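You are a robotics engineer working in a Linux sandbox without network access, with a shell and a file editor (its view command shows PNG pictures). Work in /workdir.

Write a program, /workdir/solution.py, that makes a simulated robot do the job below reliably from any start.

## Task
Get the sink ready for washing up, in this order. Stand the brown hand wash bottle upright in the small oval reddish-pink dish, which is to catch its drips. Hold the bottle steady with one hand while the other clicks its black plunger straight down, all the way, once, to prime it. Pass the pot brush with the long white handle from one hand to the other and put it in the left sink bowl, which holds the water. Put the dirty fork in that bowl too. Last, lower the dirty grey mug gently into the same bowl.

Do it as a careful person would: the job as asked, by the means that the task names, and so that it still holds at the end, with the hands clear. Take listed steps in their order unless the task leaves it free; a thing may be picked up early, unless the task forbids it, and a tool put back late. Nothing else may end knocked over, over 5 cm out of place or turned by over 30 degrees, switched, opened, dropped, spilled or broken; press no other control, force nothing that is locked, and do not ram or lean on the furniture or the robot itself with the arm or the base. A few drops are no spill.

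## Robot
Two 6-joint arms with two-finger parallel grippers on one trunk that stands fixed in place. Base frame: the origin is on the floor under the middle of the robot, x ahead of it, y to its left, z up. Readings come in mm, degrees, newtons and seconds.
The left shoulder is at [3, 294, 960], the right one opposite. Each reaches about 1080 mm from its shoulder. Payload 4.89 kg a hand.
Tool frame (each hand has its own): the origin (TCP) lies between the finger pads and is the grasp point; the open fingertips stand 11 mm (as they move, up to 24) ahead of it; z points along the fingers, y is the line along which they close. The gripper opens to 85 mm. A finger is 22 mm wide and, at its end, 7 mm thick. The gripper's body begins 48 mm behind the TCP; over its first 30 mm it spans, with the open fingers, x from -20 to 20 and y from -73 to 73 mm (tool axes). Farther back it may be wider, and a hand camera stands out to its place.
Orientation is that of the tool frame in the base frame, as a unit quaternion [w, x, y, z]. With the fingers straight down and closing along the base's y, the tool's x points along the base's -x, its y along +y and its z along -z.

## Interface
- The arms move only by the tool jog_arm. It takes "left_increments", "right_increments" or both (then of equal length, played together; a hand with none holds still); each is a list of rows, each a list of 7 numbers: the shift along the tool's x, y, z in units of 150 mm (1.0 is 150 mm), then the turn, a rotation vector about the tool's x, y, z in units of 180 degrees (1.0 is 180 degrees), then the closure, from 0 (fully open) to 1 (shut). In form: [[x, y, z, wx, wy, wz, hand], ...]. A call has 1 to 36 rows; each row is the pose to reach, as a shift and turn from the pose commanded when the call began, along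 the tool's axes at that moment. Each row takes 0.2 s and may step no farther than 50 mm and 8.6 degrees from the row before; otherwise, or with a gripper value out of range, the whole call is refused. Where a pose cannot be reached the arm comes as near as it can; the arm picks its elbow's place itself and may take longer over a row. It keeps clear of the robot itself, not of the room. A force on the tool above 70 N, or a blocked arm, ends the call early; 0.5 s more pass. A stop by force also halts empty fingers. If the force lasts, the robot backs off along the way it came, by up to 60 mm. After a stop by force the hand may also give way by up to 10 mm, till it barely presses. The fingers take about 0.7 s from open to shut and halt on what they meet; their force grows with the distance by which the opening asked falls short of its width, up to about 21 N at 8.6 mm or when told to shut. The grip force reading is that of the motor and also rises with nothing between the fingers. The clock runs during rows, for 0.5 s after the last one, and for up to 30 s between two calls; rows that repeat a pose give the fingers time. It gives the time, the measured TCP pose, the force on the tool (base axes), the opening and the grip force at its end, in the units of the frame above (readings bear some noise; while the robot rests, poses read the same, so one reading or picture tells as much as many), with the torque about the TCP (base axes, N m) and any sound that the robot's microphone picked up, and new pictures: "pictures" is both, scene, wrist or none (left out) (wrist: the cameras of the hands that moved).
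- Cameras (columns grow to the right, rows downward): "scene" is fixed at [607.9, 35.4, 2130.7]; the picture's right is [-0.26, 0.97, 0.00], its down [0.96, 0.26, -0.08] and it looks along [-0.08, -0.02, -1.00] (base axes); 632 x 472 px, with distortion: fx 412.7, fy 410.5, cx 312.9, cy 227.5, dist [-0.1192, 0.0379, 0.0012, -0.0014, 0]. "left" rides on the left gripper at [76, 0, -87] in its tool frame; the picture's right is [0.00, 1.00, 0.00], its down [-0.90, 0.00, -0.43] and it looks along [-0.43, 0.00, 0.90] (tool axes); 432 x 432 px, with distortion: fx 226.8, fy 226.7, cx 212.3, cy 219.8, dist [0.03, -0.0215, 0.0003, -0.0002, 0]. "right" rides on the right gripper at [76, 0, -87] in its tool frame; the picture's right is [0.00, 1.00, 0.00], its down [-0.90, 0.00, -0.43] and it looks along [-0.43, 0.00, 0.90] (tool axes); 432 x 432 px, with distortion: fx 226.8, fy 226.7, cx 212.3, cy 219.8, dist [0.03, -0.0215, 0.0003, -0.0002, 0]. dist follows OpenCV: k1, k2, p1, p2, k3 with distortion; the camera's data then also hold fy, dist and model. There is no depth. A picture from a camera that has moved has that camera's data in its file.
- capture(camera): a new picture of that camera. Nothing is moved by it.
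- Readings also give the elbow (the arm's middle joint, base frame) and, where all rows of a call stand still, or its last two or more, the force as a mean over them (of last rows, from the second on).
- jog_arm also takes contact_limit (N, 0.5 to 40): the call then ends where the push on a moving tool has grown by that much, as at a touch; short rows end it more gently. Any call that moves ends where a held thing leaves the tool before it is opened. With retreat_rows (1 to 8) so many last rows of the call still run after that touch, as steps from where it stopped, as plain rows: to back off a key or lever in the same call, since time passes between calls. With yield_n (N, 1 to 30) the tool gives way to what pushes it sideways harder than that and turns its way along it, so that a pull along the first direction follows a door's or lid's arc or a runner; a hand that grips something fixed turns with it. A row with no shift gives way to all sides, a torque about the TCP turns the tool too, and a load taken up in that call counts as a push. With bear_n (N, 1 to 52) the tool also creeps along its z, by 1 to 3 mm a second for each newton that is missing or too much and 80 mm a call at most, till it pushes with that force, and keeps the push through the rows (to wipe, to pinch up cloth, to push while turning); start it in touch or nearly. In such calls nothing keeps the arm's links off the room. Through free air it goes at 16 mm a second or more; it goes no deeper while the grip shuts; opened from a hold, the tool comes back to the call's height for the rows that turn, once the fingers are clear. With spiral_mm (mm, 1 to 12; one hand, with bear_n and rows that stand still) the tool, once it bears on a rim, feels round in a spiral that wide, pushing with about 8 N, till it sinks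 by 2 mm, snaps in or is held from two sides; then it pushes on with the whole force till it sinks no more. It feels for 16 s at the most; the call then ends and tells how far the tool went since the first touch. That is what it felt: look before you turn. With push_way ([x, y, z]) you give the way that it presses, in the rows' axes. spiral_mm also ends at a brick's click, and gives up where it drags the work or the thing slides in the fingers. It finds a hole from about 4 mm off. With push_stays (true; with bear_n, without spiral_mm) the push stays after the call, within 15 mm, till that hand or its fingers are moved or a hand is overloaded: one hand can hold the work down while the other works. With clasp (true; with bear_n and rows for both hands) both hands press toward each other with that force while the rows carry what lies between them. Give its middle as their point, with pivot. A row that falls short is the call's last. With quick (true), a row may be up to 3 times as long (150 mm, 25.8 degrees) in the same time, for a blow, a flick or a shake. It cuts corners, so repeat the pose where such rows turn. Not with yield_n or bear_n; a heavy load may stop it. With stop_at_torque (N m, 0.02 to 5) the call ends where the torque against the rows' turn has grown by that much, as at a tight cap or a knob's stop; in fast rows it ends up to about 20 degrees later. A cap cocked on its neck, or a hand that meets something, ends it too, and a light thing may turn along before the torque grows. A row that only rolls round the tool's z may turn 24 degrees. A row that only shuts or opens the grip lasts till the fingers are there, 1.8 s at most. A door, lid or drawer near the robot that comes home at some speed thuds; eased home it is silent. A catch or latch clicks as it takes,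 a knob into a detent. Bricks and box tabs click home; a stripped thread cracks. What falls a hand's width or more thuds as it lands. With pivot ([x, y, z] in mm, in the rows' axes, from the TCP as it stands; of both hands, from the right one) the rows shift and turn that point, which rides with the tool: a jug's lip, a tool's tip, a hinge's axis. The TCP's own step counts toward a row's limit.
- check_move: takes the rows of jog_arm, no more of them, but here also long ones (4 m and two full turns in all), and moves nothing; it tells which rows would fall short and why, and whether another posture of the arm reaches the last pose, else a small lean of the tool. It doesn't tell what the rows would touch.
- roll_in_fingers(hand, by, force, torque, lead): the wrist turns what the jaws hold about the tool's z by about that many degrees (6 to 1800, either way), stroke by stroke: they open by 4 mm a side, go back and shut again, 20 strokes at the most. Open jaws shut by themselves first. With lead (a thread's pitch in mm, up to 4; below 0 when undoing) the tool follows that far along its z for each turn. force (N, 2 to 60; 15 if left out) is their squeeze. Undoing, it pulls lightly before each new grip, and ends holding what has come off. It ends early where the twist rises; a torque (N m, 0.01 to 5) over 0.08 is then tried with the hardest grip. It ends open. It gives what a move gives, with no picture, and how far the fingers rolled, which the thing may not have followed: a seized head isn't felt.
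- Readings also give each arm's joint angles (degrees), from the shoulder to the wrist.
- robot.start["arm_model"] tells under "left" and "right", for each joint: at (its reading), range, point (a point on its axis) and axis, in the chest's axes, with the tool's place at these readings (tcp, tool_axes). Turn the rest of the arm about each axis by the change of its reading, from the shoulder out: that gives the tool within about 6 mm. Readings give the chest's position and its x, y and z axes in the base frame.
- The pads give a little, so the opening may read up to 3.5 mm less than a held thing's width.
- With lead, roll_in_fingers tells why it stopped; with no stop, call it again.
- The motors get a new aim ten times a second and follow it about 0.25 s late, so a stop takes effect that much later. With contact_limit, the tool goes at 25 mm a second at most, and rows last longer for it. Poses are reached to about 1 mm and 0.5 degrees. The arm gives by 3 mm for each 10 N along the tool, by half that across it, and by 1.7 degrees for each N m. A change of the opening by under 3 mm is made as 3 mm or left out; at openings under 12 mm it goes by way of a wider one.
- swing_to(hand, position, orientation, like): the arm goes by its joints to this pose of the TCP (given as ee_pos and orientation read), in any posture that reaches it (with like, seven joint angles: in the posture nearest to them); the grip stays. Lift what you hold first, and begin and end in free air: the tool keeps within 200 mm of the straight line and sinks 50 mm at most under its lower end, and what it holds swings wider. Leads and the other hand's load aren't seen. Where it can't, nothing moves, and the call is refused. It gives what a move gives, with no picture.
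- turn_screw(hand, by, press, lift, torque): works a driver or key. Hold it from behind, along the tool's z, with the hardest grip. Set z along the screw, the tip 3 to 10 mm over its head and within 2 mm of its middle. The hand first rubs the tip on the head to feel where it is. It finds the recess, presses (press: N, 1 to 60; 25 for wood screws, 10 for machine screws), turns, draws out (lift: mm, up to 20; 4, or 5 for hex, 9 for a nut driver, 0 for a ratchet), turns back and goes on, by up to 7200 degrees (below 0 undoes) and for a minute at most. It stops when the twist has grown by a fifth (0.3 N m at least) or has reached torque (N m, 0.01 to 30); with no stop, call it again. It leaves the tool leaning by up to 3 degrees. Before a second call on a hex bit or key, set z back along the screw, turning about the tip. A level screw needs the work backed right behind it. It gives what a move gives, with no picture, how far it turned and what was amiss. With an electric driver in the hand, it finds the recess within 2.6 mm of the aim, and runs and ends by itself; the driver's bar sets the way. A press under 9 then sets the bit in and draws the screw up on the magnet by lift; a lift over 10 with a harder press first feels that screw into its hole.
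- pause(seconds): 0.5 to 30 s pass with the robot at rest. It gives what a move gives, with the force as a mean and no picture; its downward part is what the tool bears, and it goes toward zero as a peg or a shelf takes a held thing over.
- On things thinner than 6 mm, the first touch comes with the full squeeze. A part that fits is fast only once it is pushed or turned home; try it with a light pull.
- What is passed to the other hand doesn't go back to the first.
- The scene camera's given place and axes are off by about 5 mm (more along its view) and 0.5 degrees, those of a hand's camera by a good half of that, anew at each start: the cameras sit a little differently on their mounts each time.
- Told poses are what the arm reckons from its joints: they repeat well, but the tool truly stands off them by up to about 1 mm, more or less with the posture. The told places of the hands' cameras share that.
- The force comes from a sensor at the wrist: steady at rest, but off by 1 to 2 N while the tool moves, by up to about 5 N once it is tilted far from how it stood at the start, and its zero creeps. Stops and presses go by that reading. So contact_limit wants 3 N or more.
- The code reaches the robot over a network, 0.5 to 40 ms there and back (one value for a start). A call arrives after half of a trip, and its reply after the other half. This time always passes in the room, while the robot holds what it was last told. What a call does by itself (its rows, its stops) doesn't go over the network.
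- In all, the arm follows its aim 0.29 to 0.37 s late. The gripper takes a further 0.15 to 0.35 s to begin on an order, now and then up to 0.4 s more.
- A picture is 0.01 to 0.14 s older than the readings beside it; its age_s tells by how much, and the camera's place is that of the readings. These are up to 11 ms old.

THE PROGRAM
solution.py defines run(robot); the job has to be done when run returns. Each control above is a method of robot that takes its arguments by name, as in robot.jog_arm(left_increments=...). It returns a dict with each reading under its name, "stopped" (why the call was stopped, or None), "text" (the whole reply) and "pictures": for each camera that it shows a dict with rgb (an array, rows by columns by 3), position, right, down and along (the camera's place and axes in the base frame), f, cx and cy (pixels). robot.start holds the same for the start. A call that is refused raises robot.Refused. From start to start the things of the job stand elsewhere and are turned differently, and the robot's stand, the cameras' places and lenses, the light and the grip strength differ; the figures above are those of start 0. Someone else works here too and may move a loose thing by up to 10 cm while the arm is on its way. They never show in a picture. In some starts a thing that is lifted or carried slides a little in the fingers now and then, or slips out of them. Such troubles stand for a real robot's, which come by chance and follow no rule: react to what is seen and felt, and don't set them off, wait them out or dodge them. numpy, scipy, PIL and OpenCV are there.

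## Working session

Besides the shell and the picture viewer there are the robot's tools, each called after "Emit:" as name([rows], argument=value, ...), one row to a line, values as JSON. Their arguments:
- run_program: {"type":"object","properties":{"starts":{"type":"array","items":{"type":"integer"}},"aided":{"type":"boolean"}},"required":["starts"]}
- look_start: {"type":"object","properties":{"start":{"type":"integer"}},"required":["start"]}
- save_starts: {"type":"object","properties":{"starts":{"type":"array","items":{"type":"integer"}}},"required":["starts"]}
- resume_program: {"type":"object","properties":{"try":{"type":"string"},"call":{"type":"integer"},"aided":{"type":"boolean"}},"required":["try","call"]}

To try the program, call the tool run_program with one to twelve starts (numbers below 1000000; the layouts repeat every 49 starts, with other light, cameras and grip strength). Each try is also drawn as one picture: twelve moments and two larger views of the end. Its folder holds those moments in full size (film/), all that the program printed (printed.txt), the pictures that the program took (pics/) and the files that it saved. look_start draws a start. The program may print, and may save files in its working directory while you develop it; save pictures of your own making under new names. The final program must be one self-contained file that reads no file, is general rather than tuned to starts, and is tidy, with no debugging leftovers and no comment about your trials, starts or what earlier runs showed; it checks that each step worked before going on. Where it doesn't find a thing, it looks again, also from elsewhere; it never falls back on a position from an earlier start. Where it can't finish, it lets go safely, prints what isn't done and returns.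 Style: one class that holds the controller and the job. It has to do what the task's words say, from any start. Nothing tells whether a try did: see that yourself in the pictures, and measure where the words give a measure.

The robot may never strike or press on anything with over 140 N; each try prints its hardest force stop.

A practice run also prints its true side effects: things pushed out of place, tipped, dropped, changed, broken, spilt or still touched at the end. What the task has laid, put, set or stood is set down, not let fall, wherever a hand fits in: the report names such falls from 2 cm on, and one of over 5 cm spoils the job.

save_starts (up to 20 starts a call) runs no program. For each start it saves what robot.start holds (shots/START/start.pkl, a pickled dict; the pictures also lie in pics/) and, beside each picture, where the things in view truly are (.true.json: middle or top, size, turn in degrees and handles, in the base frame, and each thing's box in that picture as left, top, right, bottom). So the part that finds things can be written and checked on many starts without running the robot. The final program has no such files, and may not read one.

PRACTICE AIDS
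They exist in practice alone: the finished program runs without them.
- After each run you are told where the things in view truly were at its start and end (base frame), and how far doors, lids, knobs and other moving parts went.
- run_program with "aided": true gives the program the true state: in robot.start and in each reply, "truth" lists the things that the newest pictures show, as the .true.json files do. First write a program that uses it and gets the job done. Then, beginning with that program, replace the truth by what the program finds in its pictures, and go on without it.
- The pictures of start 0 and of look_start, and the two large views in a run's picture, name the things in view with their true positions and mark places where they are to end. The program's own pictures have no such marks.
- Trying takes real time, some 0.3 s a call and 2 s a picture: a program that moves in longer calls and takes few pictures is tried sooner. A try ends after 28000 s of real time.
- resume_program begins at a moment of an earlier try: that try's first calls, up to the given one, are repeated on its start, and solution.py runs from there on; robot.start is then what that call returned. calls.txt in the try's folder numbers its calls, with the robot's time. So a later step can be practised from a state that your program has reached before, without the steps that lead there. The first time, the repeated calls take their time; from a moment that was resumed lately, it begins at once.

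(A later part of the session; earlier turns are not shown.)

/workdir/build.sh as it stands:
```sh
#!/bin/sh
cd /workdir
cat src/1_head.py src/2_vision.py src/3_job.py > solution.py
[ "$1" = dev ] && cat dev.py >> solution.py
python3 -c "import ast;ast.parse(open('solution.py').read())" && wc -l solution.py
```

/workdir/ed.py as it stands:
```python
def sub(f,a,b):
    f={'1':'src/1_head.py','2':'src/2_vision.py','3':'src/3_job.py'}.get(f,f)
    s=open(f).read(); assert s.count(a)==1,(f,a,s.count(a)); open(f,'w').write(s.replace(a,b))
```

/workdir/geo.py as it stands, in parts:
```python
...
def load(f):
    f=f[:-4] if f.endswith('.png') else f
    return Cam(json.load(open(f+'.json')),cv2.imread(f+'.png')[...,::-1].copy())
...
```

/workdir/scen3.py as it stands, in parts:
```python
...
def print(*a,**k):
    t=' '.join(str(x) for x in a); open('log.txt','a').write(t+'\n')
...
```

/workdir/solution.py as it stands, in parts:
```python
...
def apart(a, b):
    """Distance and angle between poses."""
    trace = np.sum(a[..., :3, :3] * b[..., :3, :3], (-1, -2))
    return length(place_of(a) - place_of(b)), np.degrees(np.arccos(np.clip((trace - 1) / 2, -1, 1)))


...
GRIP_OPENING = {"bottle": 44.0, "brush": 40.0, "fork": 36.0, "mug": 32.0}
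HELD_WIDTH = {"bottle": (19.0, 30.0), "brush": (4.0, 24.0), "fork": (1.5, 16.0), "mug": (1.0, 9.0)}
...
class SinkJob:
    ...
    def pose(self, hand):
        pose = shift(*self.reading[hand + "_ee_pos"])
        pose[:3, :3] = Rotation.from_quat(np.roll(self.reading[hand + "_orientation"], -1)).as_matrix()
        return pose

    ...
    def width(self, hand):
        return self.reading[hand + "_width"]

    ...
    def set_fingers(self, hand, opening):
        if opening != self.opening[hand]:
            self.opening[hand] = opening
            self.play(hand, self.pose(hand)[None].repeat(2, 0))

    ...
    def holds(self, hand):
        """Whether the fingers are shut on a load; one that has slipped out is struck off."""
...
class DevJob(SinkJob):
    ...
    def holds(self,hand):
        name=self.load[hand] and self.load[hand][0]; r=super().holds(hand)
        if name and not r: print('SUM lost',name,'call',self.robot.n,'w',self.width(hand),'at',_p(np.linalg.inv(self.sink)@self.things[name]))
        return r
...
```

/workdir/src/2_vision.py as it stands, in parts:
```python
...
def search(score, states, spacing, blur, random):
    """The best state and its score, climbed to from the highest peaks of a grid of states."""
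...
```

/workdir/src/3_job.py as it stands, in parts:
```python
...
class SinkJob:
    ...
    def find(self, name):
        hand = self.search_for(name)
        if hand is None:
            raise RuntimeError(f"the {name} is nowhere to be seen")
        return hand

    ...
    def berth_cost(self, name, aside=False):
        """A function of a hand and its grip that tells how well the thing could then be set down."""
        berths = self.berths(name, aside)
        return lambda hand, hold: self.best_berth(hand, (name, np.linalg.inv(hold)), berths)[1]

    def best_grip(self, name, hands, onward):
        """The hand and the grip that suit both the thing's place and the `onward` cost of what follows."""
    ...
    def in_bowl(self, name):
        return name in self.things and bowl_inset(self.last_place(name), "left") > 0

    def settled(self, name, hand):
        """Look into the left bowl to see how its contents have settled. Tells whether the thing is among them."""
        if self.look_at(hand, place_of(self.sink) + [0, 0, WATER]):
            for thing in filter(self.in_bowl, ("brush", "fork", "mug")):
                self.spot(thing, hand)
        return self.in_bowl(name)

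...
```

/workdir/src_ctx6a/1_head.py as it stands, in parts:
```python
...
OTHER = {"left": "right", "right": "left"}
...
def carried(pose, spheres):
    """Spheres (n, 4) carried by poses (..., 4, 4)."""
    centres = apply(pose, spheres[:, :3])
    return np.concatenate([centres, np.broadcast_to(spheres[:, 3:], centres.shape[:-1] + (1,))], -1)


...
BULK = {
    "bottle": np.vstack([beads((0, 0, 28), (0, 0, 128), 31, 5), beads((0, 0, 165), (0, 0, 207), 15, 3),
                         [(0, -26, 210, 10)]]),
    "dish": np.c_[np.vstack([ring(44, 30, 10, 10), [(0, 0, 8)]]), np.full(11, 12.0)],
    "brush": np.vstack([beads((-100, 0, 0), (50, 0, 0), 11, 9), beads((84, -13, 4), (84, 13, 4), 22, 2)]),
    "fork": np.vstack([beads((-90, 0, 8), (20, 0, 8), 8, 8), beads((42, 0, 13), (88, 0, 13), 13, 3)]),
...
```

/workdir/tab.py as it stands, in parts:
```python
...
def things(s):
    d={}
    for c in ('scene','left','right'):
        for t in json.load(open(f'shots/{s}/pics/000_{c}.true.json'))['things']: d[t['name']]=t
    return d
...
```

```bash
cd /workdir && for s in 12 14 16 17 18 24; do echo "== $s"; grep -E "^RES landed|berth fork|SUM lost" runs/029_start$s/log.txt | sed -E 's/ tilt.*//; s/^RES //; s/ +/ /g; s/berth fork right K/B/; s/SUM lost fork call [0-9]+ w [0-9.]+ at/lost/; s/ yaw//' | tr '\n' ';' | cut -c1-700; echo; done; grep -n -E "^#(15[0-9]|16[0-9]|17[0-4]) " runs/029_start14/log.txt | cut -c1-150 | tail -22
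```

```text
== 12
lost [-29.9 49.5 941.4] -78;landed [-10. 48. -73.]; B[ 88. -44. 750.] 75; B[ 66. -44. 750.] 60;lost [ 73.9 -29.3 766.4] 60; B[ 66. -22. 750.] -105;lost [-136.3 78.8 947.2] -141;landed [ -88. 64. -118.]; B[ 88. 22. 750.] 90;

== 14
lost [-58.8 -19.7 907.4] 102;landed [-55. -4. 94.]; B[ 66. -44. 750.] 60; B[ 66. -22. 750.] -105;lost [ 43.4 -89. 954.8] -74;landed [ 35. -24. -81.]; B[ 66. -22. 750.] -105;lost [-133.1 -71.2 940.3] -137;landed [ -67. -43. -120.]; B[ 66. -22. 750.] -105;

== 16
lost [-80.3 86.7 876.8] -65;landed [-71. 59. -56.]; B[ 66. -44. 750.] -120;SUM again B[-66. 66. 750.] 45;SUM again B[ 88. -44. 750.] 75;lost [-83.8 -8.1 878.9] 28;landed [-88. -45. 30.]; B[ 88. -0. 750.] 90;lost [-17.9 23.7 895.7] 62;landed [-29. 33. 50.]; B[ 88. 0. 750.] -75;lost [ 56.7 -78.5 958.9] -51;landed [ 45. -64. -43.]; B[ 88. 0. 750.] 90;SUM again B[ 44. 88. 750.] 150;

== 17
lost [-69.2 37.2 944.1] 89;landed [-58. 2. 74.]; B[ 66. -44. 750.] -120;lost [-68.8 -34. 835.2] 129; B[ 66. -44. 750.] 60;lost [ 37.5 -12. 900. ] 89;landed [ 48. -11. 101.]; B[ 66. -44. 750.] -120;lost [ 8.7 21. 925.4] -179;landed [ 33. 54. 159.]; B[ 66. -44. 750.] -120;lost [ 20.4 67.4 926.2] -166;landed [ 44. 72. -163.]; B[ 88. -22. 750.] 90;lost [ 94.3 -22.7 815.1] 99; B[ 66. -44. 750.] -120;

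== 18
lost [-22.4 22.7 943.8] -47;landed [-23. 38. -56.]; B[ 66. -44. 750.] 60;lost [ 54.1 20.3 897.8] 37;landed [23. 32. 42.]; B[ 88. -44. 750.] -105;lost [-109.1 27.4 949.6] -99;landed [-92. 27. -92.]; B[ 66. -22. 750.] -105;lost [ -51.1 -111.6 917.9] -79;landed [-82. -37. -75.]; B[ 66. -44. 750.] 60;

== 24
lost [ -47.8 -114.2 920.6] -60;landed [-38. -19. -19.]; B[ 66. -44. 750.] -120;lost [ -0.7 37.9 905.8] -166;landed [ -3. 46. -161.]; B[-22. -44. 750.] 135; B[-44. 88. 750.] 30;lost [ 47.2 75.5 886.9] -27;landed [ 43. 66. -25.]; B[-44. 88. 750.] 30;

178:#153 t431.7 R play<drop n2  p[ 555.2 -167.1  965.4] F[ 0.2 -0.2  0.1] M[0.02, 0.04, -0.03] w0.0 g21.5  
181:#154 t435.8 R play<travel<<genexpr><look_at n17  p[ 527.4 -119.6 1031.3] F[-1.  -0.3 -0.8] M[0.02, -0.14, 0.01] w0.0 g21.0  
182:#155 spot fork right ok match 13.9 4.6s K[ -63.1  -41.5 -119.9] moved 205.0 17 err [-3.4  2.5  4. ] 0 tilt 2
185:#156 t446.6 R play<set_fingers<grasp<lift n2  p[ 527.5 -119.7 1031.3] F[-1.1 -0.4 -0.7] M[0.02, -0.14, 0.02] w36.0 g0.0  
186:#157 t449.7 R play<travel<grasp<lift n12  p[ 623.7 -137.5  859.8] F[-0.2  0.3  0.5] M[-0.05, -0.03, -0.02] w36.0 g0.1  
187:#158 spot fork right ok match 9.2 1.8s K[ -65.   -40.9 -120.3] moved 2.1 0 err [-3.   0.5  4. ] -0 tilt 2
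188:#159 t454.8 R play<follow<line<feel n13 {'contact_limit': 6} p[ 621.9 -138.3  813.2] F[0.2 0.1 0. ] M[-0.02, 0.05, -0.01] w36.0 g0.1  
189:#160 spot fork right ok match 9.6 1.7s K[ -62.3  -35.  -120.3] moved 6.4 0 err [-9.4 -0.   4. ] -0 tilt 2
190:#161 t459.4 R play<follow<line<feel n11 {'contact_limit': 6} p[ 624.6 -131.4  774.7] F[ 0.7 -0.2  0.5] M[0.03, 0.12, -0.01] w36.0 g0.1  
191:#162 spot fork right ok match 7.2 1.8s K[ -62.5  -35.3 -119.8] moved 0.3 0 err [-9.1 -0.2  4. ] 0 tilt 2
192:#163 t462.9 R play<set_fingers<grasp<lift n2  p[ 624.6 -131.3  774.9] F[ 0.6 -0.3  0.6] M[0.03, 0.08, -0.01] w7.9 g25.2  
193:#164 t464.3 R play<follow<line<lift n4  p[ 624.3 -131.3  788.9] F[ 0.  -0.3 -0.4] M[0.05, -0.02, -0.06] w7.9 g25.7  
194:#165 t466.1 R play<follow<line<back_off n6  p[ 624.6 -131.1  838.6] F[ 0.   0.3 -0.9] M[-0.04, -0.01, -0.05] w7.9 g25.8  
196:#166 t468.5 R play<travel<put_down<put_in_bowl n8  p[ 753.5 -117.8  820.3] F[-0.4  0.1 -0.6] M[-0.03, -0.06, -0.04] w7.9 g25.5  
197:#167 t469.9 R play<follow<line<lower n4  p[ 753.5 -117.9  810. ] F[0.2 0.3 0.4] M[-0.05, 0.05, -0.03] w7.9 g25.6  
198:#168 t473.4 R play<follow<line<feel n17 {'contact_limit': 4.0} p[ 753.5 -117.7  776.2] F[-0.4 -0.2  0.9] M[0.02, -0.05, -0.04] w7.9 g25.4 stopped 
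200:#169 t474.8 R play<set_fingers<release<put_down n2  p[ 753.5 -117.7  776.3] F[-0.4  0.   0.5] M[-0.03, -0.05, -0.04] w35.6 g0.1  
201:#170 t477.3 R play<follow<line<back_off n9  p[ 753.3 -117.7  860.9] F[-0.1  0.1 -0.3] M[-0.04, 0.02, -0.05] w35.6 g0.0  
202:#171 t479.5 R play<travel<<genexpr><look_at n8  p[678.3 -42.8 998.1] F[-1.  -0.7 -1.1] M[0.07, -0.15, 0.01] w35.6 g0.2  
203:#172 spot brush right ok match 12.3 0.9s K[-49.5 100.4  21.1] moved 0.2 0 err [-2.9 -4.   4. ] -2 tilt 10
204:#173 spot fork right ok match 15.5 1.8s K[  67.2  -29.3 -105.8] moved 7.7 1 err [-2.2  3.6  1. ] 0 tilt 1
206:#174 t487.5 R play<travel<<genexpr><park n22  p[ 330.8 -640.2 1280.6] F[-0.3 -0.2  0. ] M[0.02, -0.03, -0.03] w35.6 g0.0  
```

```bash
cd /workdir
python3 - <<'EOF'
from ed import sub
sub('3','''        others = [carried(pose, BULK[name]) for name, pose in self.things.items() if name not in spare]
''','''        shy = {"brush": (0, 0, 0, 14)} if self.taker == OTHER[hand] else {}  # the first hand must not touch it again
        others = [carried(pose, BULK[name] + shy.get(name, 0)) for name, pose in self.things.items()
                  if name not in spare]
''')
sub('3','''        self.find(name)
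        hand, hold = self.best_grip(name, hands, self.berth_cost(name))
        if hand is None and self.in_bowl(name):
''','''        finder = self.find(name)
        slipped_in = self.in_bowl(name) and self.settled(name, finder)
        hand, hold = self.best_grip(name, hands, self.berth_cost(name))
        if hand is None and slipped_in:
''')
EOF
grep -h -E "grip mug|spot mug|L play<set_fingers<grasp<lift.* w[0-9]\.|lowered" runs/029_start1[2-4]/log.txt | tail -22 | cut -c1-130 | grep -v "^   lowered" | tail -9; python3 - <<'EOF'
import glob,re
for f in sorted(glob.glob('/workdir/runs/029*/log.txt')):
    L=open(f).read().split('\n'); i=max(k for k,l in enumerate(L) if 'grip mug' in l)
    print(f[-15:-8],[re.search(r'match (\S+)',l).group(1) for l in L[i:] if 'spot mug' in l],[re.search(r' w(\S+)',l).group(1) for l in L[i:] if 'lift n4' in l],[l.strip() for l in L[i:] if 'lowered' in l])
EOF
```

```text
#82 spot mug left ok match 11.7 0.4s K[ -41.7  -87.3 -165.2] moved 4.3 0 err [-1.   2.7  1. ] 2 tilt 2
#6 spot mug left ok match 14.0 0.6s K[-256.5  712.4   65.9] err [-0.5  0.6  0. ] -0 tilt 0
#176 spot mug left ok match 23.4 0.7s K[-256.3  713.    65.8] moved 0.6 0 err [0.1 0.6 0. ] -0 tilt 0
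   grip mug left gaps 82 54 74 z[   0.   -0. -100.] x[-10.3  99.5  -0. ] q[ -43.5   -3.5  116.7  113.2   90.  -127.6] 2.5s
#179 spot mug left ok match 15.6 0.3s K[-256.4  712.5   65.8] moved 0.5 0 err [-0.4  0.5  0. ] -0 tilt 0
#181 spot mug left ok match 11.9 0.3s K[-256.   711.8   65.8] moved 0.8 0 err [-0.9 -0.2  0. ] -0 tilt 0
#183 spot mug left ok match 9.0 0.3s K[-256.4  712.2   65.8] moved 0.6 0 err [-0.6  0.4  0. ] -0 tilt 0
#184 t511.7 L play<set_fingers<grasp<lift n2  p[467.4 619.9 988.2] F[0.4 0.4 1.4] M[-0.13, 0.12, 0.03] w5.3 g24.8  
#196 spot mug left ok match 11.0 0.4s K[-63.2 -85.5 119.9] moved 3.9 0 err [ 1.2 -1.   2. ] -4 tilt 2
start12 ['19.5', '15.9', '11.0', '19.7'] ['8.4'] ['lowered True [ 0.1 -0.7  1.7]']
start13 ['19.8', '15.4', '10.8', '11.7'] ['6.0'] ['lowered True [-0.5  0.   2.5]']
start14 ['15.6', '11.9', '9.0', '11.0'] ['5.3'] ['lowered True [ 0.4 -0.1  0.8]']
start16 ['18.4', '14.8', '11.8', '10.7'] ['5.6'] ['lowered True [-0.2 -0.4  1.9]']
start17 ['18.3', '13.1', '10.9', '12.7'] ['6.1'] ['lowered True [-0.  -0.1  2.4]']
start18 ['17.6', '12.1', '11.3', '11.8'] ['6.4'] ['lowered True [-0.1  0.3  1.9]']
start22 ['16.2', '10.6', '6.9', '18.9'] ['6.4'] ['lowered True [ 0.2 -0.2  2.5]']
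start24 ['15.8', '13.4', '11.1', '9.3'] ['6.4'] ['lowered True [-0.1 -0.9  1.7]']
```

```bash
cd /workdir && timeout 570 python3 mock.py l 0 1 10 15 23 36 38 44 46 47 | cut -c1-200
```

```text
1 sim 298s calls 137 cpu 49 bL bR bR fL mL sep ['186', '22', '59'] ['route left margin 30 FAILED 2.6s', 'route left margin 30 FAILED 2.7s']
0 sim 281s calls 135 cpu 52 bR bR bR fR mL sep ['193', '20', '29'] []
15 sim 279s calls 135 cpu 36 bR bR bR fR mL sep ['237', '22', '25'] []
10 sim 341s calls 156 cpu 45 bR bL bR bL fR mR sep ['60', '170', '31', '56'] ['route right margin 30 FAILED 2.2s', 'route right margin 30 FAILED 3.6s']
23 sim 279s calls 135 cpu 40 bR bR bR fR mL sep ['279', '17', '30'] []
36 sim 291s calls 138 cpu 49 bR bL bR fR mR sep ['180', '17', '52'] []
38 sim 284s calls 135 cpu 45 bR bR bR fR mL sep ['260', '68', '16'] ['route right margin 30 FAILED 2.1s']
44 sim 290s calls 136 cpu 44 bR bR bR fR mL sep ['226', '34', '12'] ['route right margin 30 FAILED 2.2s']
46 sim 282s calls 137 cpu 48 bR bR bR fR mL sep ['272', '22', '27'] []
47 sim 280s calls 134 cpu 36 bR bR bR fR mL sep ['288', '22', '25'] []
```

```bash
cd /workdir && grep -h "SUM lost" runs/0[12]*/log.txt | awk '{print $3,$7}' | sort | uniq -c; grep -h -E "set_fingers<grasp<lift n2.* g[12345][0-9]" runs/029_start18/log.txt | grep -o " w[0-9.]*" | tr '\n' ' '; python3 - <<'EOF'
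from ed import sub
sub('3','''        if self.load[hand]:
            name, in_tool = self.load[hand]
            low, high = HELD_WIDTH[name]
            if not low <= self.width(hand) <= high:
                print(f"The {name} has slipped from the {hand} hand.")
                self.things[name], self.load[hand] = self.pose(hand) @ in_tool, None
        return self.load[hand] is not None
''','''        if self.load[hand] and self.width(hand) < 1:
            name, in_tool = self.load[hand]
            self.things[name], self.load[hand] = self.pose(hand) @ in_tool, None
            print(f"The {name} has slipped from the {hand} hand.")
        return self.load[hand] is not None

    def pinch(self, hand, name, pose):
        """Shut the fingers on a thing, and open them again unless it is as wide as it should be."""
        self.set_fingers(hand, 0.0)
        low, high = HELD_WIDTH[name]
        if low <= self.width(hand) <= high:
            self.load[hand] = name, np.linalg.inv(self.pose(hand)) @ pose
            self.things.pop(name, None)
        else:
            self.set_fingers(hand, GRIP_OPENING[name])
        return self.holds(hand)
''')
sub('3','''                self.set_fingers(hand, 0.0)
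                self.load[hand] = name, np.linalg.inv(self.pose(hand)) @ self.things.pop(name)
                if self.holds(hand):
                    return True
                self.set_fingers(hand, GRIP_OPENING[name])
''','''                if self.pinch(hand, name, self.things[name]):
                    return True
''')
sub('3','''        if apart(self.pose(taker), brush @ hold)[0] < 8:
            self.set_fingers(taker, 0.0)
            if HELD_WIDTH["brush"][0] < self.width(taker) < HELD_WIDTH["brush"][1]:
                self.load[taker] = "brush", np.linalg.inv(self.pose(taker)) @ brush
                return True
            self.set_fingers(taker, GRIP_OPENING["brush"])
''','''        if apart(self.pose(taker), brush @ hold)[0] < 8 and self.pinch(taker, "brush", brush):
            return True
''')
sub('3','"mug": (1.0, 9.0)}','"mug": (1.5, 12.0)}')
EOF
./build.sh && awk 'length>120{print FILENAME": "FNR": "length}' solution.py; timeout 300 python3 mock.py l 4 10 | cut -c1-150; ./build.sh
```

```text
     23 brush 0.0
      1 brush [
     58 fork 0.0
      2 fork [
 w12.8  w7.6  w10.0  w7.2  w10.0  w7.6  w10.0  w7.2  w3.2  w6.4 1397 solution.py
4 sim 291s calls 135 cpu 36 bR bR bR fR mL sep ['289', '34', '37'] []
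10 sim 341s calls 156 cpu 45 bR bL bR bL fR mR sep ['60', '170', '31', '56'] ['route right margin 30 FAILED 2.4s', 'route right margin 30 FAILED 3.6s'
1397 solution.py
```

```bash
cd /workdir && ls && wc -l solution.py
```

```text
base0.py
build.sh
dev.py
e1.py
e2.py
e3.py
e4.py
ed.py
endv.py
fix.py
geo.py
kin.py
lm.py
mock.py
mont.py
pics
probe.py
res93.py
runs
scen.py
scen2.py
scen3.py
seq.py
shapes.py
shots
solution.py
solution_023.py
src
src_ctx4
src_ctx6a
start0
t1.py
t10.py
t11.py
t12.py
t13.py
t2.py
t3.py
t4.py
t5.py
t6.py
t7.py
t8.py
t9.py
tab.py
tab2.py
tk.py
v
vb.py
vc.py
ve.py
ve2.py
vf.py
vg.py
vh.py
vk.py
vk2.py
vl.py
vm.py
vs.py
vt.py
vw.py
1397 solution.py
```

```bash
cd /workdir && sed -n 1,420p solution.py
```

```text
"""Get the sink ready for washing up.

The hand wash bottle is stood in the dish and primed, the pot brush is passed
from hand to hand into the left bowl, and the fork and the mug follow it.

Lengths are in mm and angles in degrees; a pose is a 4 x 4 matrix in the base
frame. The sink frame lies on the floor under the middle of the left bowl, with
x toward the wall and y to the left. It is found anew in the first pictures.
"""
import contextlib

import cv2
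import numpy as np
from scipy.spatial.transform import Rotation

HANDS = ("left", "right")
OTHER = {"left": "right", "right": "left"}
SIDE = {"left": 1.0, "right": -1.0}
OPEN = 85.0


# ---------------------------------------------------------------- geometry

def shift(x, y, z):
    """Translations; the arguments may be arrays."""
    offset = np.stack(np.broadcast_arrays(x, y, z), -1)
    pose = np.zeros(offset.shape[:-1] + (4, 4)) + np.eye(4)
    pose[..., :3, 3] = offset
    return pose


def turn(axis, degrees):
    """Rotations about "x", "y" or "z"; the angle may be an array."""
    angle = np.radians(degrees)
    i, j = {"x": (1, 2), "y": (2, 0), "z": (0, 1)}[axis]
    pose = np.zeros(np.shape(angle) + (4, 4)) + np.eye(4)
    pose[..., i, i] = pose[..., j, j] = np.cos(angle)
    pose[..., j, i] = np.sin(angle)
    pose[..., i, j] = -np.sin(angle)
    return pose


def pointing(heading, dip, roll=0.0):
    """Tool orientations: fingers toward `heading`, `dip` under the level."""
    return turn("z", heading) @ turn("y", np.add(dip, 90.0)) @ turn("z", roll)


def apply(pose, points):
    """Points (..., n, 3) carried by poses (..., 4, 4)."""
    return points @ np.swapaxes(pose[..., :3, :3], -1, -2) + pose[..., None, :3, 3]


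def place_of(pose):
    return pose[..., :3, 3]


def heading_of(pose):
    return np.degrees(np.arctan2(pose[..., 1, 0], pose[..., 0, 0]))


def flat(pose):
    """The x, y and heading of a pose."""
    return np.r_[place_of(pose)[:2], heading_of(pose)]


def length(vectors):
    return np.sqrt(np.sum(np.square(vectors), -1))


def wrap(angle, period=360.0):
    return (angle + period / 2) % period - period / 2


def apart(a, b):
    """Distance and angle between poses."""
    trace = np.sum(a[..., :3, :3] * b[..., :3, :3], (-1, -2))
    return length(place_of(a) - place_of(b)), np.degrees(np.arccos(np.clip((trace - 1) / 2, -1, 1)))


def blend(a, b, shares):
    """Poses on the straight way from a to b."""
    shares = np.asarray(shares, float)[:, None]
    twist = Rotation.from_matrix(a[:3, :3].T @ b[:3, :3]).as_rotvec()
    poses = shift(*(place_of(a) + shares * (place_of(b) - place_of(a))).T)
    poses[:, :3, :3] = a[:3, :3] @ Rotation.from_rotvec(shares * twist).as_matrix()
    return poses


def paced(poses, pace, joints):
    """A fine chain of poses thinned to rows of at most `pace` mm that start and end softly and rush no joint."""
    distance, angle = apart(poses[:-1], poses[1:])
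    swing = np.nan_to_num(np.abs(wrap(np.diff(joints, axis=0))).max(1))
    done = np.r_[0, np.cumsum(np.max([distance / pace, angle / min(7.0, 2 + pace / 6), swing / 9], 0))]
    count = int(np.ceil(done[-1])) + (2 if pace > 15 else 1)
    speed = np.minimum(np.minimum(np.arange(count) + 1, count - np.arange(count)), 3 if pace > 15 else 1)
    marks = np.interp(np.cumsum(speed) / speed.sum() * done[-1], done, np.arange(len(poses)))
    below = np.minimum(marks.astype(int), len(poses) - 2)
    return np.concatenate([blend(poses[i], poses[i + 1], [mark - i]) for i, mark in zip(below, marks)])


def connect(start, goal, clear, draw):
    """Corners of a clear way between two states, by random trees grown from both ends, or None."""
    def advance(a, b):
        states = np.linspace(a, b, int(length(b - a) / 14) + 2)[1:]
        blocked = np.flatnonzero(~clear(states))
        return (b, True) if not len(blocked) else (states[blocked[0] - 2] if blocked[0] > 2 else None, False)

    def grow(tree, target):
        branch = min(tree, key=lambda chain: length(chain[-1] - target))
        state, arrived = advance(branch[-1], target)
        if state is not None:
            tree.append(branch + [state])
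        return state, arrived

    if advance(start, goal)[1]:
        return [start, goal]
    trees = [[start]], [[goal]]
    for count in range(400):
        state, _ = grow(trees[count % 2], draw(count))
        if state is not None and grow(trees[1 - count % 2], state)[1]:
            break
    else:
        return None
    way = trees[0][-1] + trees[1][-1][-2::-1]
    for share in (0.5, 0.3, 0.7, 0.5, 0.25, 0.5):
        dense = [p for a, b in zip(way, way[1:]) for p in (a, a + share * (b - a))] + [goal]
        way, i = [start], 0
        while i < len(dense) - 1:
            i = next(j for j in range(len(dense) - 1, i, -1) if j == i + 1 or advance(dense[i], dense[j])[1])
            way.append(dense[i])
    return way


def cheapest(cost, further_cost, batch=1):
    """Index and total of the best choice; `further_cost` of indices is only asked for while it can matter."""
    best, total = None, np.inf
    order = np.argsort(cost)
    for part in np.split(order, np.arange(batch, len(order), batch)):
        if cost[part[0]] >= total:
            break
        totals = cost[part] + further_cost(part)
        if totals.min() < total:
            best, total = part[np.argmin(totals)], totals.min()
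    return best, total


def grid(*values):
    """All combinations of the values, as flat arrays."""
    return [v.ravel().astype(float) for v in np.meshgrid(*values, indexing="ij")]


def beads(start, end, radius, count):
    """Spheres (x, y, z, radius) strung along a line."""
    return np.c_[np.linspace(start, end, count), np.full(count, radius)]


def ring(rx, ry, z, count):
    angle = np.arange(count) * 2 * np.pi / count
    return np.c_[rx * np.cos(angle), ry * np.sin(angle), np.full(count, float(z))]


def box_distance(points, boxes):
    """Signed distance to the nearest of the boxes (x0, x1, y0, y1, z0, z1)."""
    nearest = np.full(points.shape[:-1], np.inf, np.float32)
    x, y, z = np.moveaxis(points, -1, 0)
    for x0, x1, y0, y1, z0, z1 in boxes:
        dx, dy, dz = np.maximum(x0 - x, x - x1), np.maximum(y0 - y, y - y1), np.maximum(z0 - z, z - z1)
        outside = np.sqrt(np.maximum(dx, 0) ** 2 + np.maximum(dy, 0) ** 2 + np.maximum(dz, 0) ** 2)
        nearest = np.minimum(nearest, outside + np.minimum(np.maximum(np.maximum(dx, dy), dz), 0))
    return nearest


def sphere_distance(points, spheres):
    """Distance from points (..., n, 3) to the nearest of the spheres (..., m, 4)."""
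    centres = spheres[..., :3]
    square = (np.sum(points ** 2, -1)[..., None] + np.sum(centres ** 2, -1)[..., None, :]
              - 2 * points @ np.swapaxes(centres, -1, -2))
    return np.min(np.sqrt(np.maximum(square, 0)) - spheres[..., None, :, 3], -1)


def carried(pose, spheres):
    """Spheres (n, 4) carried by poses (..., 4, 4)."""
    centres = apply(pose, spheres[:, :3])
    return np.concatenate([centres, np.broadcast_to(spheres[:, 3:], centres.shape[:-1] + (1,))], -1)


# --------------------------------------------------------------- the robot

ARM_ROOT = np.array([60.0, 420.0, 960.0])  # of the left arm; the right one is its mirror image
UPPER_ARM, FOREARM, WRIST_LINK, TOOL_LENGTH = 425.0, 392.0, 100.0, 242.0
SHOULDER_OUT, ELBOW_OUT, WRIST_OUT = 138.0, 7.0, 134.0
JOINT_LOW = np.array([-150.0, -75.0, 8.0, -60.0, 16.0, -170.0])
JOINT_HIGH = np.array([150.0, 100.0, 158.0, 266.0, 164.0, 170.0])
JOINT_LEVER = np.array([9.0, 9.0, 7.0, 3.5, 3.5, 1.2])  # mm that a degree of each joint is worth
STAND = [(-220, 170, -540, 540, 0, 800), (-130, -55, -40, 40, 700, 1500), (-150, 50, -130, 130, 1430, 1640)]
CAMERA_MOUNT = shift(76.0, 0.0, -87.0) @ turn("y", -25.5) @ turn("z", 90.0)


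def arm_frames(hand, joints):
    """Tool poses and spheres round the links for joint angles (..., 6)."""
    q = np.radians(joints)[..., None]
    mirror = np.array([1.0, SIDE[hand], 1.0])
    east, north, up = np.eye(3)
    ahead = np.cos(q[..., 0, :]) * east - np.sin(q[..., 0, :]) * north
    aside = np.sin(q[..., 0, :]) * east + np.cos(q[..., 0, :]) * north

    def leaning(angle):
        return np.sin(angle) * ahead + np.cos(angle) * up

    upper, fore = leaning(q[..., 1, :]), leaning(q[..., 1, :] + q[..., 2, :])
    pitch = q[..., 1, :] + q[..., 2, :] - q[..., 3, :]
    link = leaning(pitch + np.pi / 2)
    z = leaning(pitch + np.pi) * np.sin(q[..., 4, :]) - aside * np.cos(q[..., 4, :])
    x = np.cross(z, link) * np.sin(q[..., 5, :]) - link * np.cos(q[..., 5, :])
    shoulder = ARM_ROOT - SHOULDER_OUT * aside
    elbow = ARM_ROOT - ELBOW_OUT * aside + UPPER_ARM * upper
    wrist1 = elbow + FOREARM * fore
    wrist2 = wrist1 - (WRIST_OUT - ELBOW_OUT) * aside
    wrist3 = wrist2 + WRIST_LINK * link
    balls = [(shoulder + d * aside, radius) for d, radius in ((130, 61), (50, 61), (-18, 78))]
    balls += [(shoulder + d * upper, 56) for d in (70, 140, 210, 280, 350)]
    balls += [(elbow - d * aside, 66) for d in (0, 70, 140)]
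    balls += [(elbow + d * fore, 48) for d in (75, 135, 195, 255, 315)]
    balls += [(wrist1 - d * aside, 60) for d in (-3, 42, 85)]
    balls += [(wrist2 + d * link, 56) for d in (-6, 50)]
    balls += [(wrist3 - 8 * z, 52), (wrist3 + 42 * z, 46), (wrist3 + 82 * z, 43)]
    centres = np.stack([centre for centre, _ in balls], -2) * mirror
    radii = np.broadcast_to(np.array([[r] for _, r in balls], float), centres.shape[:-1] + (1,))
    tool = shift(*np.moveaxis((wrist3 + TOOL_LENGTH * z) * mirror, -1, 0))
    tool[..., :3, :3] = np.stack([x * mirror, np.cross(z * mirror, x * mirror), z * mirror], -1)
    return tool, np.concatenate([centres, radii], -1)


def arm_joints(hand, tool):
    """Joint angles, elbow up and wrist unflipped, for tool poses; NaN where out of reach."""
    mirror = np.array([1.0, SIDE[hand], 1.0])
    x, z = tool[..., :3, 0] * mirror, tool[..., :3, 2] * mirror
    wrist = place_of(tool) * mirror - TOOL_LENGTH * z - ARM_ROOT
    with np.errstate(invalid="ignore"):
        swing = np.arctan2(wrist[..., 1], wrist[..., 0]) + np.arcsin(WRIST_OUT / length(wrist[..., :2]))
        ahead = np.stack([np.cos(swing), np.sin(swing), 0 * swing], -1)
        bend = np.arccos(np.clip(z[..., 0] * ahead[..., 1] - z[..., 1] * ahead[..., 0], -1, 1))
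        pitch = np.arctan2(np.sum(z * ahead, -1), z[..., 2])
        link = np.sin(pitch)[..., None] * [0.0, 0.0, 1.0] - np.cos(pitch)[..., None] * ahead
        out = np.sum((wrist - WRIST_LINK * link) * ahead, -1)
        high = wrist[..., 2] - WRIST_LINK * link[..., 2]
        elbow = np.arccos((out ** 2 + high ** 2 - UPPER_ARM ** 2 - FOREARM ** 2) / (2 * UPPER_ARM * FOREARM))
    lean = np.arctan2(out, high) - np.arctan2(FOREARM * np.sin(elbow), UPPER_ARM + FOREARM * np.cos(elbow))
    roll = np.arctan2(np.sum(x * np.cross(z, link), -1), -np.sum(x * link, -1))
    joints = np.degrees(np.stack([-swing, lean, elbow, lean + elbow + np.pi - pitch, bend, roll], -1))
    joints[..., 3] = wrap(joints[..., 3] - 103) + 103
    return joints


def posture_slack(joints):
    """Degrees to the nearest joint limit or singular posture; below 0 if beyond one."""
    lean, fore = np.radians(joints[..., 1]), np.radians(joints[..., 1] + joints[..., 2])
    reach = (UPPER_ARM * np.sin(lean) + FOREARM * np.sin(fore)
             + WRIST_LINK * np.cos(fore - np.radians(joints[..., 3])))
    slack = np.minimum(np.min(np.minimum(joints - JOINT_LOW, JOINT_HIGH - joints), -1), (reach - 90) / 4)
    return np.nan_to_num(slack, nan=-99.0)


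def fingertip(opening):
    """How far the fingertips stand ahead of the TCP."""
    return np.sqrt(57.0 ** 2 - (opening / 2 - 5.2) ** 2) - 32.6


def gripper_spheres(opening):
    """Spheres round the gripper and its camera, in the tool frame; the eight at the fingertips come first."""
    half, tip = opening / 2, fingertip(opening)
    knuckle = np.interp(opening, [0, 42, 85], [56, 61, 68]), np.interp(opening, [0, 42, 85], [-68, -77, -91])
    quarter = np.vstack([[(7, half + 4, tip - 4, 4.5), (5, half + 7, tip - 14, 7.5), (5, half + 7, tip - 27, 7.5),
                          (8, half + 10, tip - 46, 11)],
                         beads((6, half + 24, tip - 54), (6, knuckle[0] - 2, knuckle[1]), 11, 4)])
    fingers = (quarter[:, None] * [(1, 1, 1, 1), (1, -1, 1, 1), (-1, 1, 1, 1), (-1, -1, 1, 1)]).reshape(-1, 4)
    body = [(0, 16, -70, 23), (0, -16, -70, 23), (0, 28, -90, 23), (0, -28, -90, 23), (0, 0, -122, 41),
            (82, 0, -101, 23), (55, 0, -114, 14), (-44, 0, -96, 18), (-44, 0, -116, 18)]
    return np.vstack([fingers, body])


# ------------------------------------------------ the kitchen (sink frame)

COUNTER, DECK, WATER, BOWL_FLOOR, COUNTER_EDGE, WALL = 910.0, 913.0, 800.0, 750.0, -328.0, 315.0
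BOWLS = {"left": (-12.0, 0.0, 190.0, 190.0), "right": (-12.0, -390.0, 190.0, 177.0)}  # middle, half size
DRAIN = np.array([[5.0, 22.0, 755.0, 46.0]])  # a sphere round the plug of the left bowl
FURNITURE = [
    (WALL, 900, -3000, 3000, 0, 2600), (-2000, 900, 1330, 3000, 0, 2600),  # walls
    (-500, -320, -1250, -560, 0, 880),                                 # dishwasher door
    (-152, 290, 250, 595, 900, 1046), (55, 290, 252, 605, 900, 1110),  # dish rack
    (72, 304, 222, 578, 1120, 1138), (80, 296, 234, 566, 1100, 1120),  # baking pan
    (268, WALL, -325, -48, 900, 1182),                                 # cutting board
    (225, WALL, -620, -330, 900, 1085), (110, WALL, -900, -610, 900, 1180),  # sponges and brushes
    (-330, -10, -1150, -765, 900, 1235),                               # jug and cups
]
FITTINGS = np.vstack([
    beads((240, -187, 930), (240, -187, 1020), 30, 4), beads((240, -187, 1050), (238, -190, 1350), 20, 11),
    beads((230, -230, 990), (218, -256, 1078), 20, 4), beads((215, -203, 1153), (29, -329, 1154), 18, 9),
    beads((226, -200, 1385), (185, -236, 1445), 22, 3), beads((160, -258, 1463), (118, -293, 1463), 22, 3),
    beads((92, -315, 1445), (52, -349, 1385), 22, 3), beads((42, -358, 1350), (40, -358, 1052), 23, 12),  # tap
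    beads((272, 61, 935), (272, 61, 1025), 28, 4), beads((257, 92, 935), (257, 92, 1025), 28, 4),
    [(264, 76, 1050, 24), (263, 75, 1075, 16), (243, 65, 1080, 10)],  # the other soap bottle
])


def bowl_inset(points, bowl):
    """How far points lie inside the walls of a bowl, seen from above."""
    x, y, half_x, half_y = BOWLS[bowl]
    dx, dy = np.abs(points[..., 0] - x) - half_x + 65, np.abs(points[..., 1] - y) - half_y + 65
    return 65 - np.hypot(np.maximum(dx, 0), np.maximum(dy, 0)) - np.minimum(np.maximum(dx, dy), 0)


def kitchen_distance(points):
    """Signed distance to the counter, the sink and what stands round it."""
    x, y, z = np.moveaxis(points, -1, 0)
    top = np.where((x > -247) & (y > -610) & (y < 237), DECK, COUNTER)
    inset = np.maximum(bowl_inset(points, "left"), bowl_inset(points, "right")) - 0.04 * np.maximum(DECK - z, 0)
    free, above, deep = np.maximum(inset, COUNTER_EDGE - x), z - top, z - BOWL_FLOOR
    gap = np.hypot(np.maximum(free, 0), np.maximum(above, 0)) + np.minimum(np.maximum(free, above), 0)
    fillet = 28 - np.hypot(np.maximum(28 - inset, 0), np.maximum(28 - deep, 0))
    in_bowl = (inset > 0) & (above < 0)
    gap = np.where(in_bowl, np.minimum(gap, np.where(inset < 28, np.where(deep < 28, fillet, gap), deep)), gap)
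    return np.minimum(np.minimum(gap, box_distance(points, FURNITURE)), sphere_distance(points, FITTINGS))


# --------------------------------------------------------------- the things
# Upright things have their origin under their middle. The bottle's nozzle points along -y,
# the mug's handle, the fork's prongs and the brush's head along x.

COLLAR, PUMP_TOP, PUMP_STROKE, DISH_FLOOR, MUG_HEIGHT, MUG_WALL = 172.0, 218.0, 12.0, 4.0, 95.0, 37.0
MIDDLE = {"bottle": (0, 0, 130), "dish": (0, 0, 10), "brush": (0, 0, 0), "fork": (0, 0, 8), "mug": (0, 0, 60)}
BULK = {
    "bottle": np.vstack([beads((0, 0, 28), (0, 0, 128), 31, 5), beads((0, 0, 165), (0, 0, 207), 15, 3),
                         [(0, -26, 210, 10)]]),
    "dish": np.c_[np.vstack([ring(44, 30, 10, 10), [(0, 0, 8)]]), np.full(11, 12.0)],
    "brush": np.vstack([beads((-100, 0, 0), (50, 0, 0), 11, 9), beads((84, -13, 4), (84, 13, 4), 22, 2)]),
    "fork": np.vstack([beads((-90, 0, 8), (20, 0, 8), 8, 8), beads((42, 0, 13), (88, 0, 13), 13, 3)]),
    "mug": np.vstack([np.c_[ring(24, 24, z, 6), np.full(6, 18.0)] for z in (17, 47, 79)]
                     + [beads((56, 0, 35), (56, 0, 72), 15, 2)]),
}


# ------------------------------------------------------------------ vision
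# A thing is known by its outline, a table of short pieces. A piece is a bit of an edge, or one flank
# of a cone, whose place then depends on the view. Its cues weigh what the picture shows there: an edge
# of the same direction, and how much lighter, redder and yellower the inside is than the outside. A fifth
# number is what these must earn to speak for the pose. A sum above zero says that the thing is there.

PIECE = np.dtype([("centre", "f4", 3), ("axis", "f4", 3), ("facing", "f4", 3), ("cues", "f4", 5), ("corner", "f4", 2),
                  ("radius", "f4"), ("taper", "f4"), ("side", "f4"), ("probe", "f4"), ("steepest", "f4")])
BLURS = 0.8 * 2.0 ** np.arange(5)  # px
WET_DEMAND = 0.75  # in the water, things look pale and drown in glare
OPEN_WATER = (60, 85)  # nearer than this to the bowl's walls, the water line may pass for a handle
# The search's step and twist, the turn after which a thing looks the same, and how far its height may seem off.
SEARCH_STEPS = {"bottle": (8, 30, 360, 6.0), "dish": (8, 30, 180, 1.0), "brush": (7, 8, 360, 1.0),
                "fork": (6, 6, 360, 1.0), "mug": (7, 20, 360, 1.0)}


def pieces(count, **fields):
    table = np.zeros(count, PIECE)
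    for field, value in {"side": 1, "probe": 3, "steepest": 1e6, **fields}.items():
        table[field] = value
    return table


def edge(corners, spacing, **fields):
    """Pieces along a line of corners that has the inside on its left, seen from above."""
    corners = np.array(corners, float)
    done = np.r_[0, np.cumsum(length(np.diff(corners, axis=0)))]
    marks = np.linspace(0, done[-1], 2 * max(round(done[-1] / spacing), 1) + 1)[1::2]
    behind, ahead = (np.stack([np.interp(marks + d, done, c) for c in corners.T], -1) for d in (-0.5, 0.5))
    return pieces(len(marks), centre=(behind + ahead) / 2, axis=(ahead - behind) / length(ahead - behind)[:, None],
                  **fields)


def hoop(x, y, z, half_x, half_y, spacing, corner=None, near_half=False, **fields):
    """Pieces round a level ellipse or, with a corner radius, a rounded rectangle."""
    unit = ring(1, 1, 0, 72) @ turn("z", 2.5)[:3, :3].T
    size = np.array([half_x, half_y, 0.0])
    points = unit * size if corner is None else unit * corner + np.sign(unit) * (size - corner)
    table = edge(np.vstack([points, points[:1]]) + [x, y, z], spacing, **fields)
    if near_half:
        table["facing"] = np.cross(table["axis"], [0, 0, 1])
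    return table


def cone(start, end, radii, count, **fields):
    """Pieces along both flanks of a cone."""
    share, side = grid((np.arange(count) + 0.5) / count, (1, -1))
    span = np.subtract(end, start)
    return pieces(2 * count, centre=start + share[:, None] * span, axis=span / length(span), side=side,
                  radius=np.interp(share, (0, 1), radii), taper=(radii[0] - radii[1]) / length(span), **fields)


def dish_outline():
    return hoop(0, 0, 18, 54, 40, 9, cues=(55, 0, 50, 0, 45), probe=5)


def bottle_outline():
    return np.concatenate([
        hoop(0, 0, 2, 23.5, 19.5, 12, corner=12, near_half=True, cues=(25, 0, 10, 10, 18)),
        cone((0, 0, 6), (0, 0, 131), (12, 12), 11, corner=(12.5, 8.5), cues=(25, 0, 18, 10, 25), probe=5),
        cone((0, 0, 131), (0, 0, 143), (14.5, 9.5), 2, corner=(10, 7), cues=(38, 0, 20, 10, 30), probe=4, steepest=1),
        cone((0, 0, 143), (0, 0, 155), (16, 8), 2, corner=(2, 2), cues=(38, 0, 20, 10, 30), probe=4, steepest=0.7),
        hoop(0, 0, 155, 12.5, 12.5, 8, near_half=True, cues=(60, 0, 0, 0, 20)),
        cone((0, 0, 156), (0, 0, 187), (12.5, 12.5), 4, cues=(75, -16, 0, 0, 25)),
        hoop(0, 0, 187, 12.5, 12.5, 10, cues=(50, 0, 0, 0, 10)),
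        cone((0, 0, 190), (0, 0, 205), (3, 3), 2, cues=(90, -20, 0, 0, 32), probe=2.5, steepest=0.75),
        hoop(0, 0, 208, 12, 12, 9, near_half=True, cues=(40, 0, 0, 0, 10)),
        cone((0, 0, 208), (0, 0, PUMP_TOP), (12, 12), 1, cues=(120, -25, 0, 0, 50)),
        hoop(0, 0, PUMP_TOP, 12, 12, 9, cues=(45, 0, 0, 0, 12)),
        cone((0, -14, 211.5), (0, -34, 210.5), (2.5, 2.5), 3, cues=(40, -10, 0, 0, 15), probe=2.5)])


def mug_outline():
    handle = [(42, 0, 85), (61, 0, 78), (74, 0, 56), (65, 0, 32), (42, 0, 23)]
    upper = {"cues": (50, 0, 0, -30, 20), "facing": (1, 0, 1), "probe": 4}
    lower = {"cues": (25, -10, 0, -15, 15), "facing": (1, 0, 0.4), "probe": 4}
    return np.concatenate([
        hoop(0, 0, MUG_HEIGHT, 39.5, 39.5, 11, cues=(55, 25, 0, 0, 33), probe=2),
```

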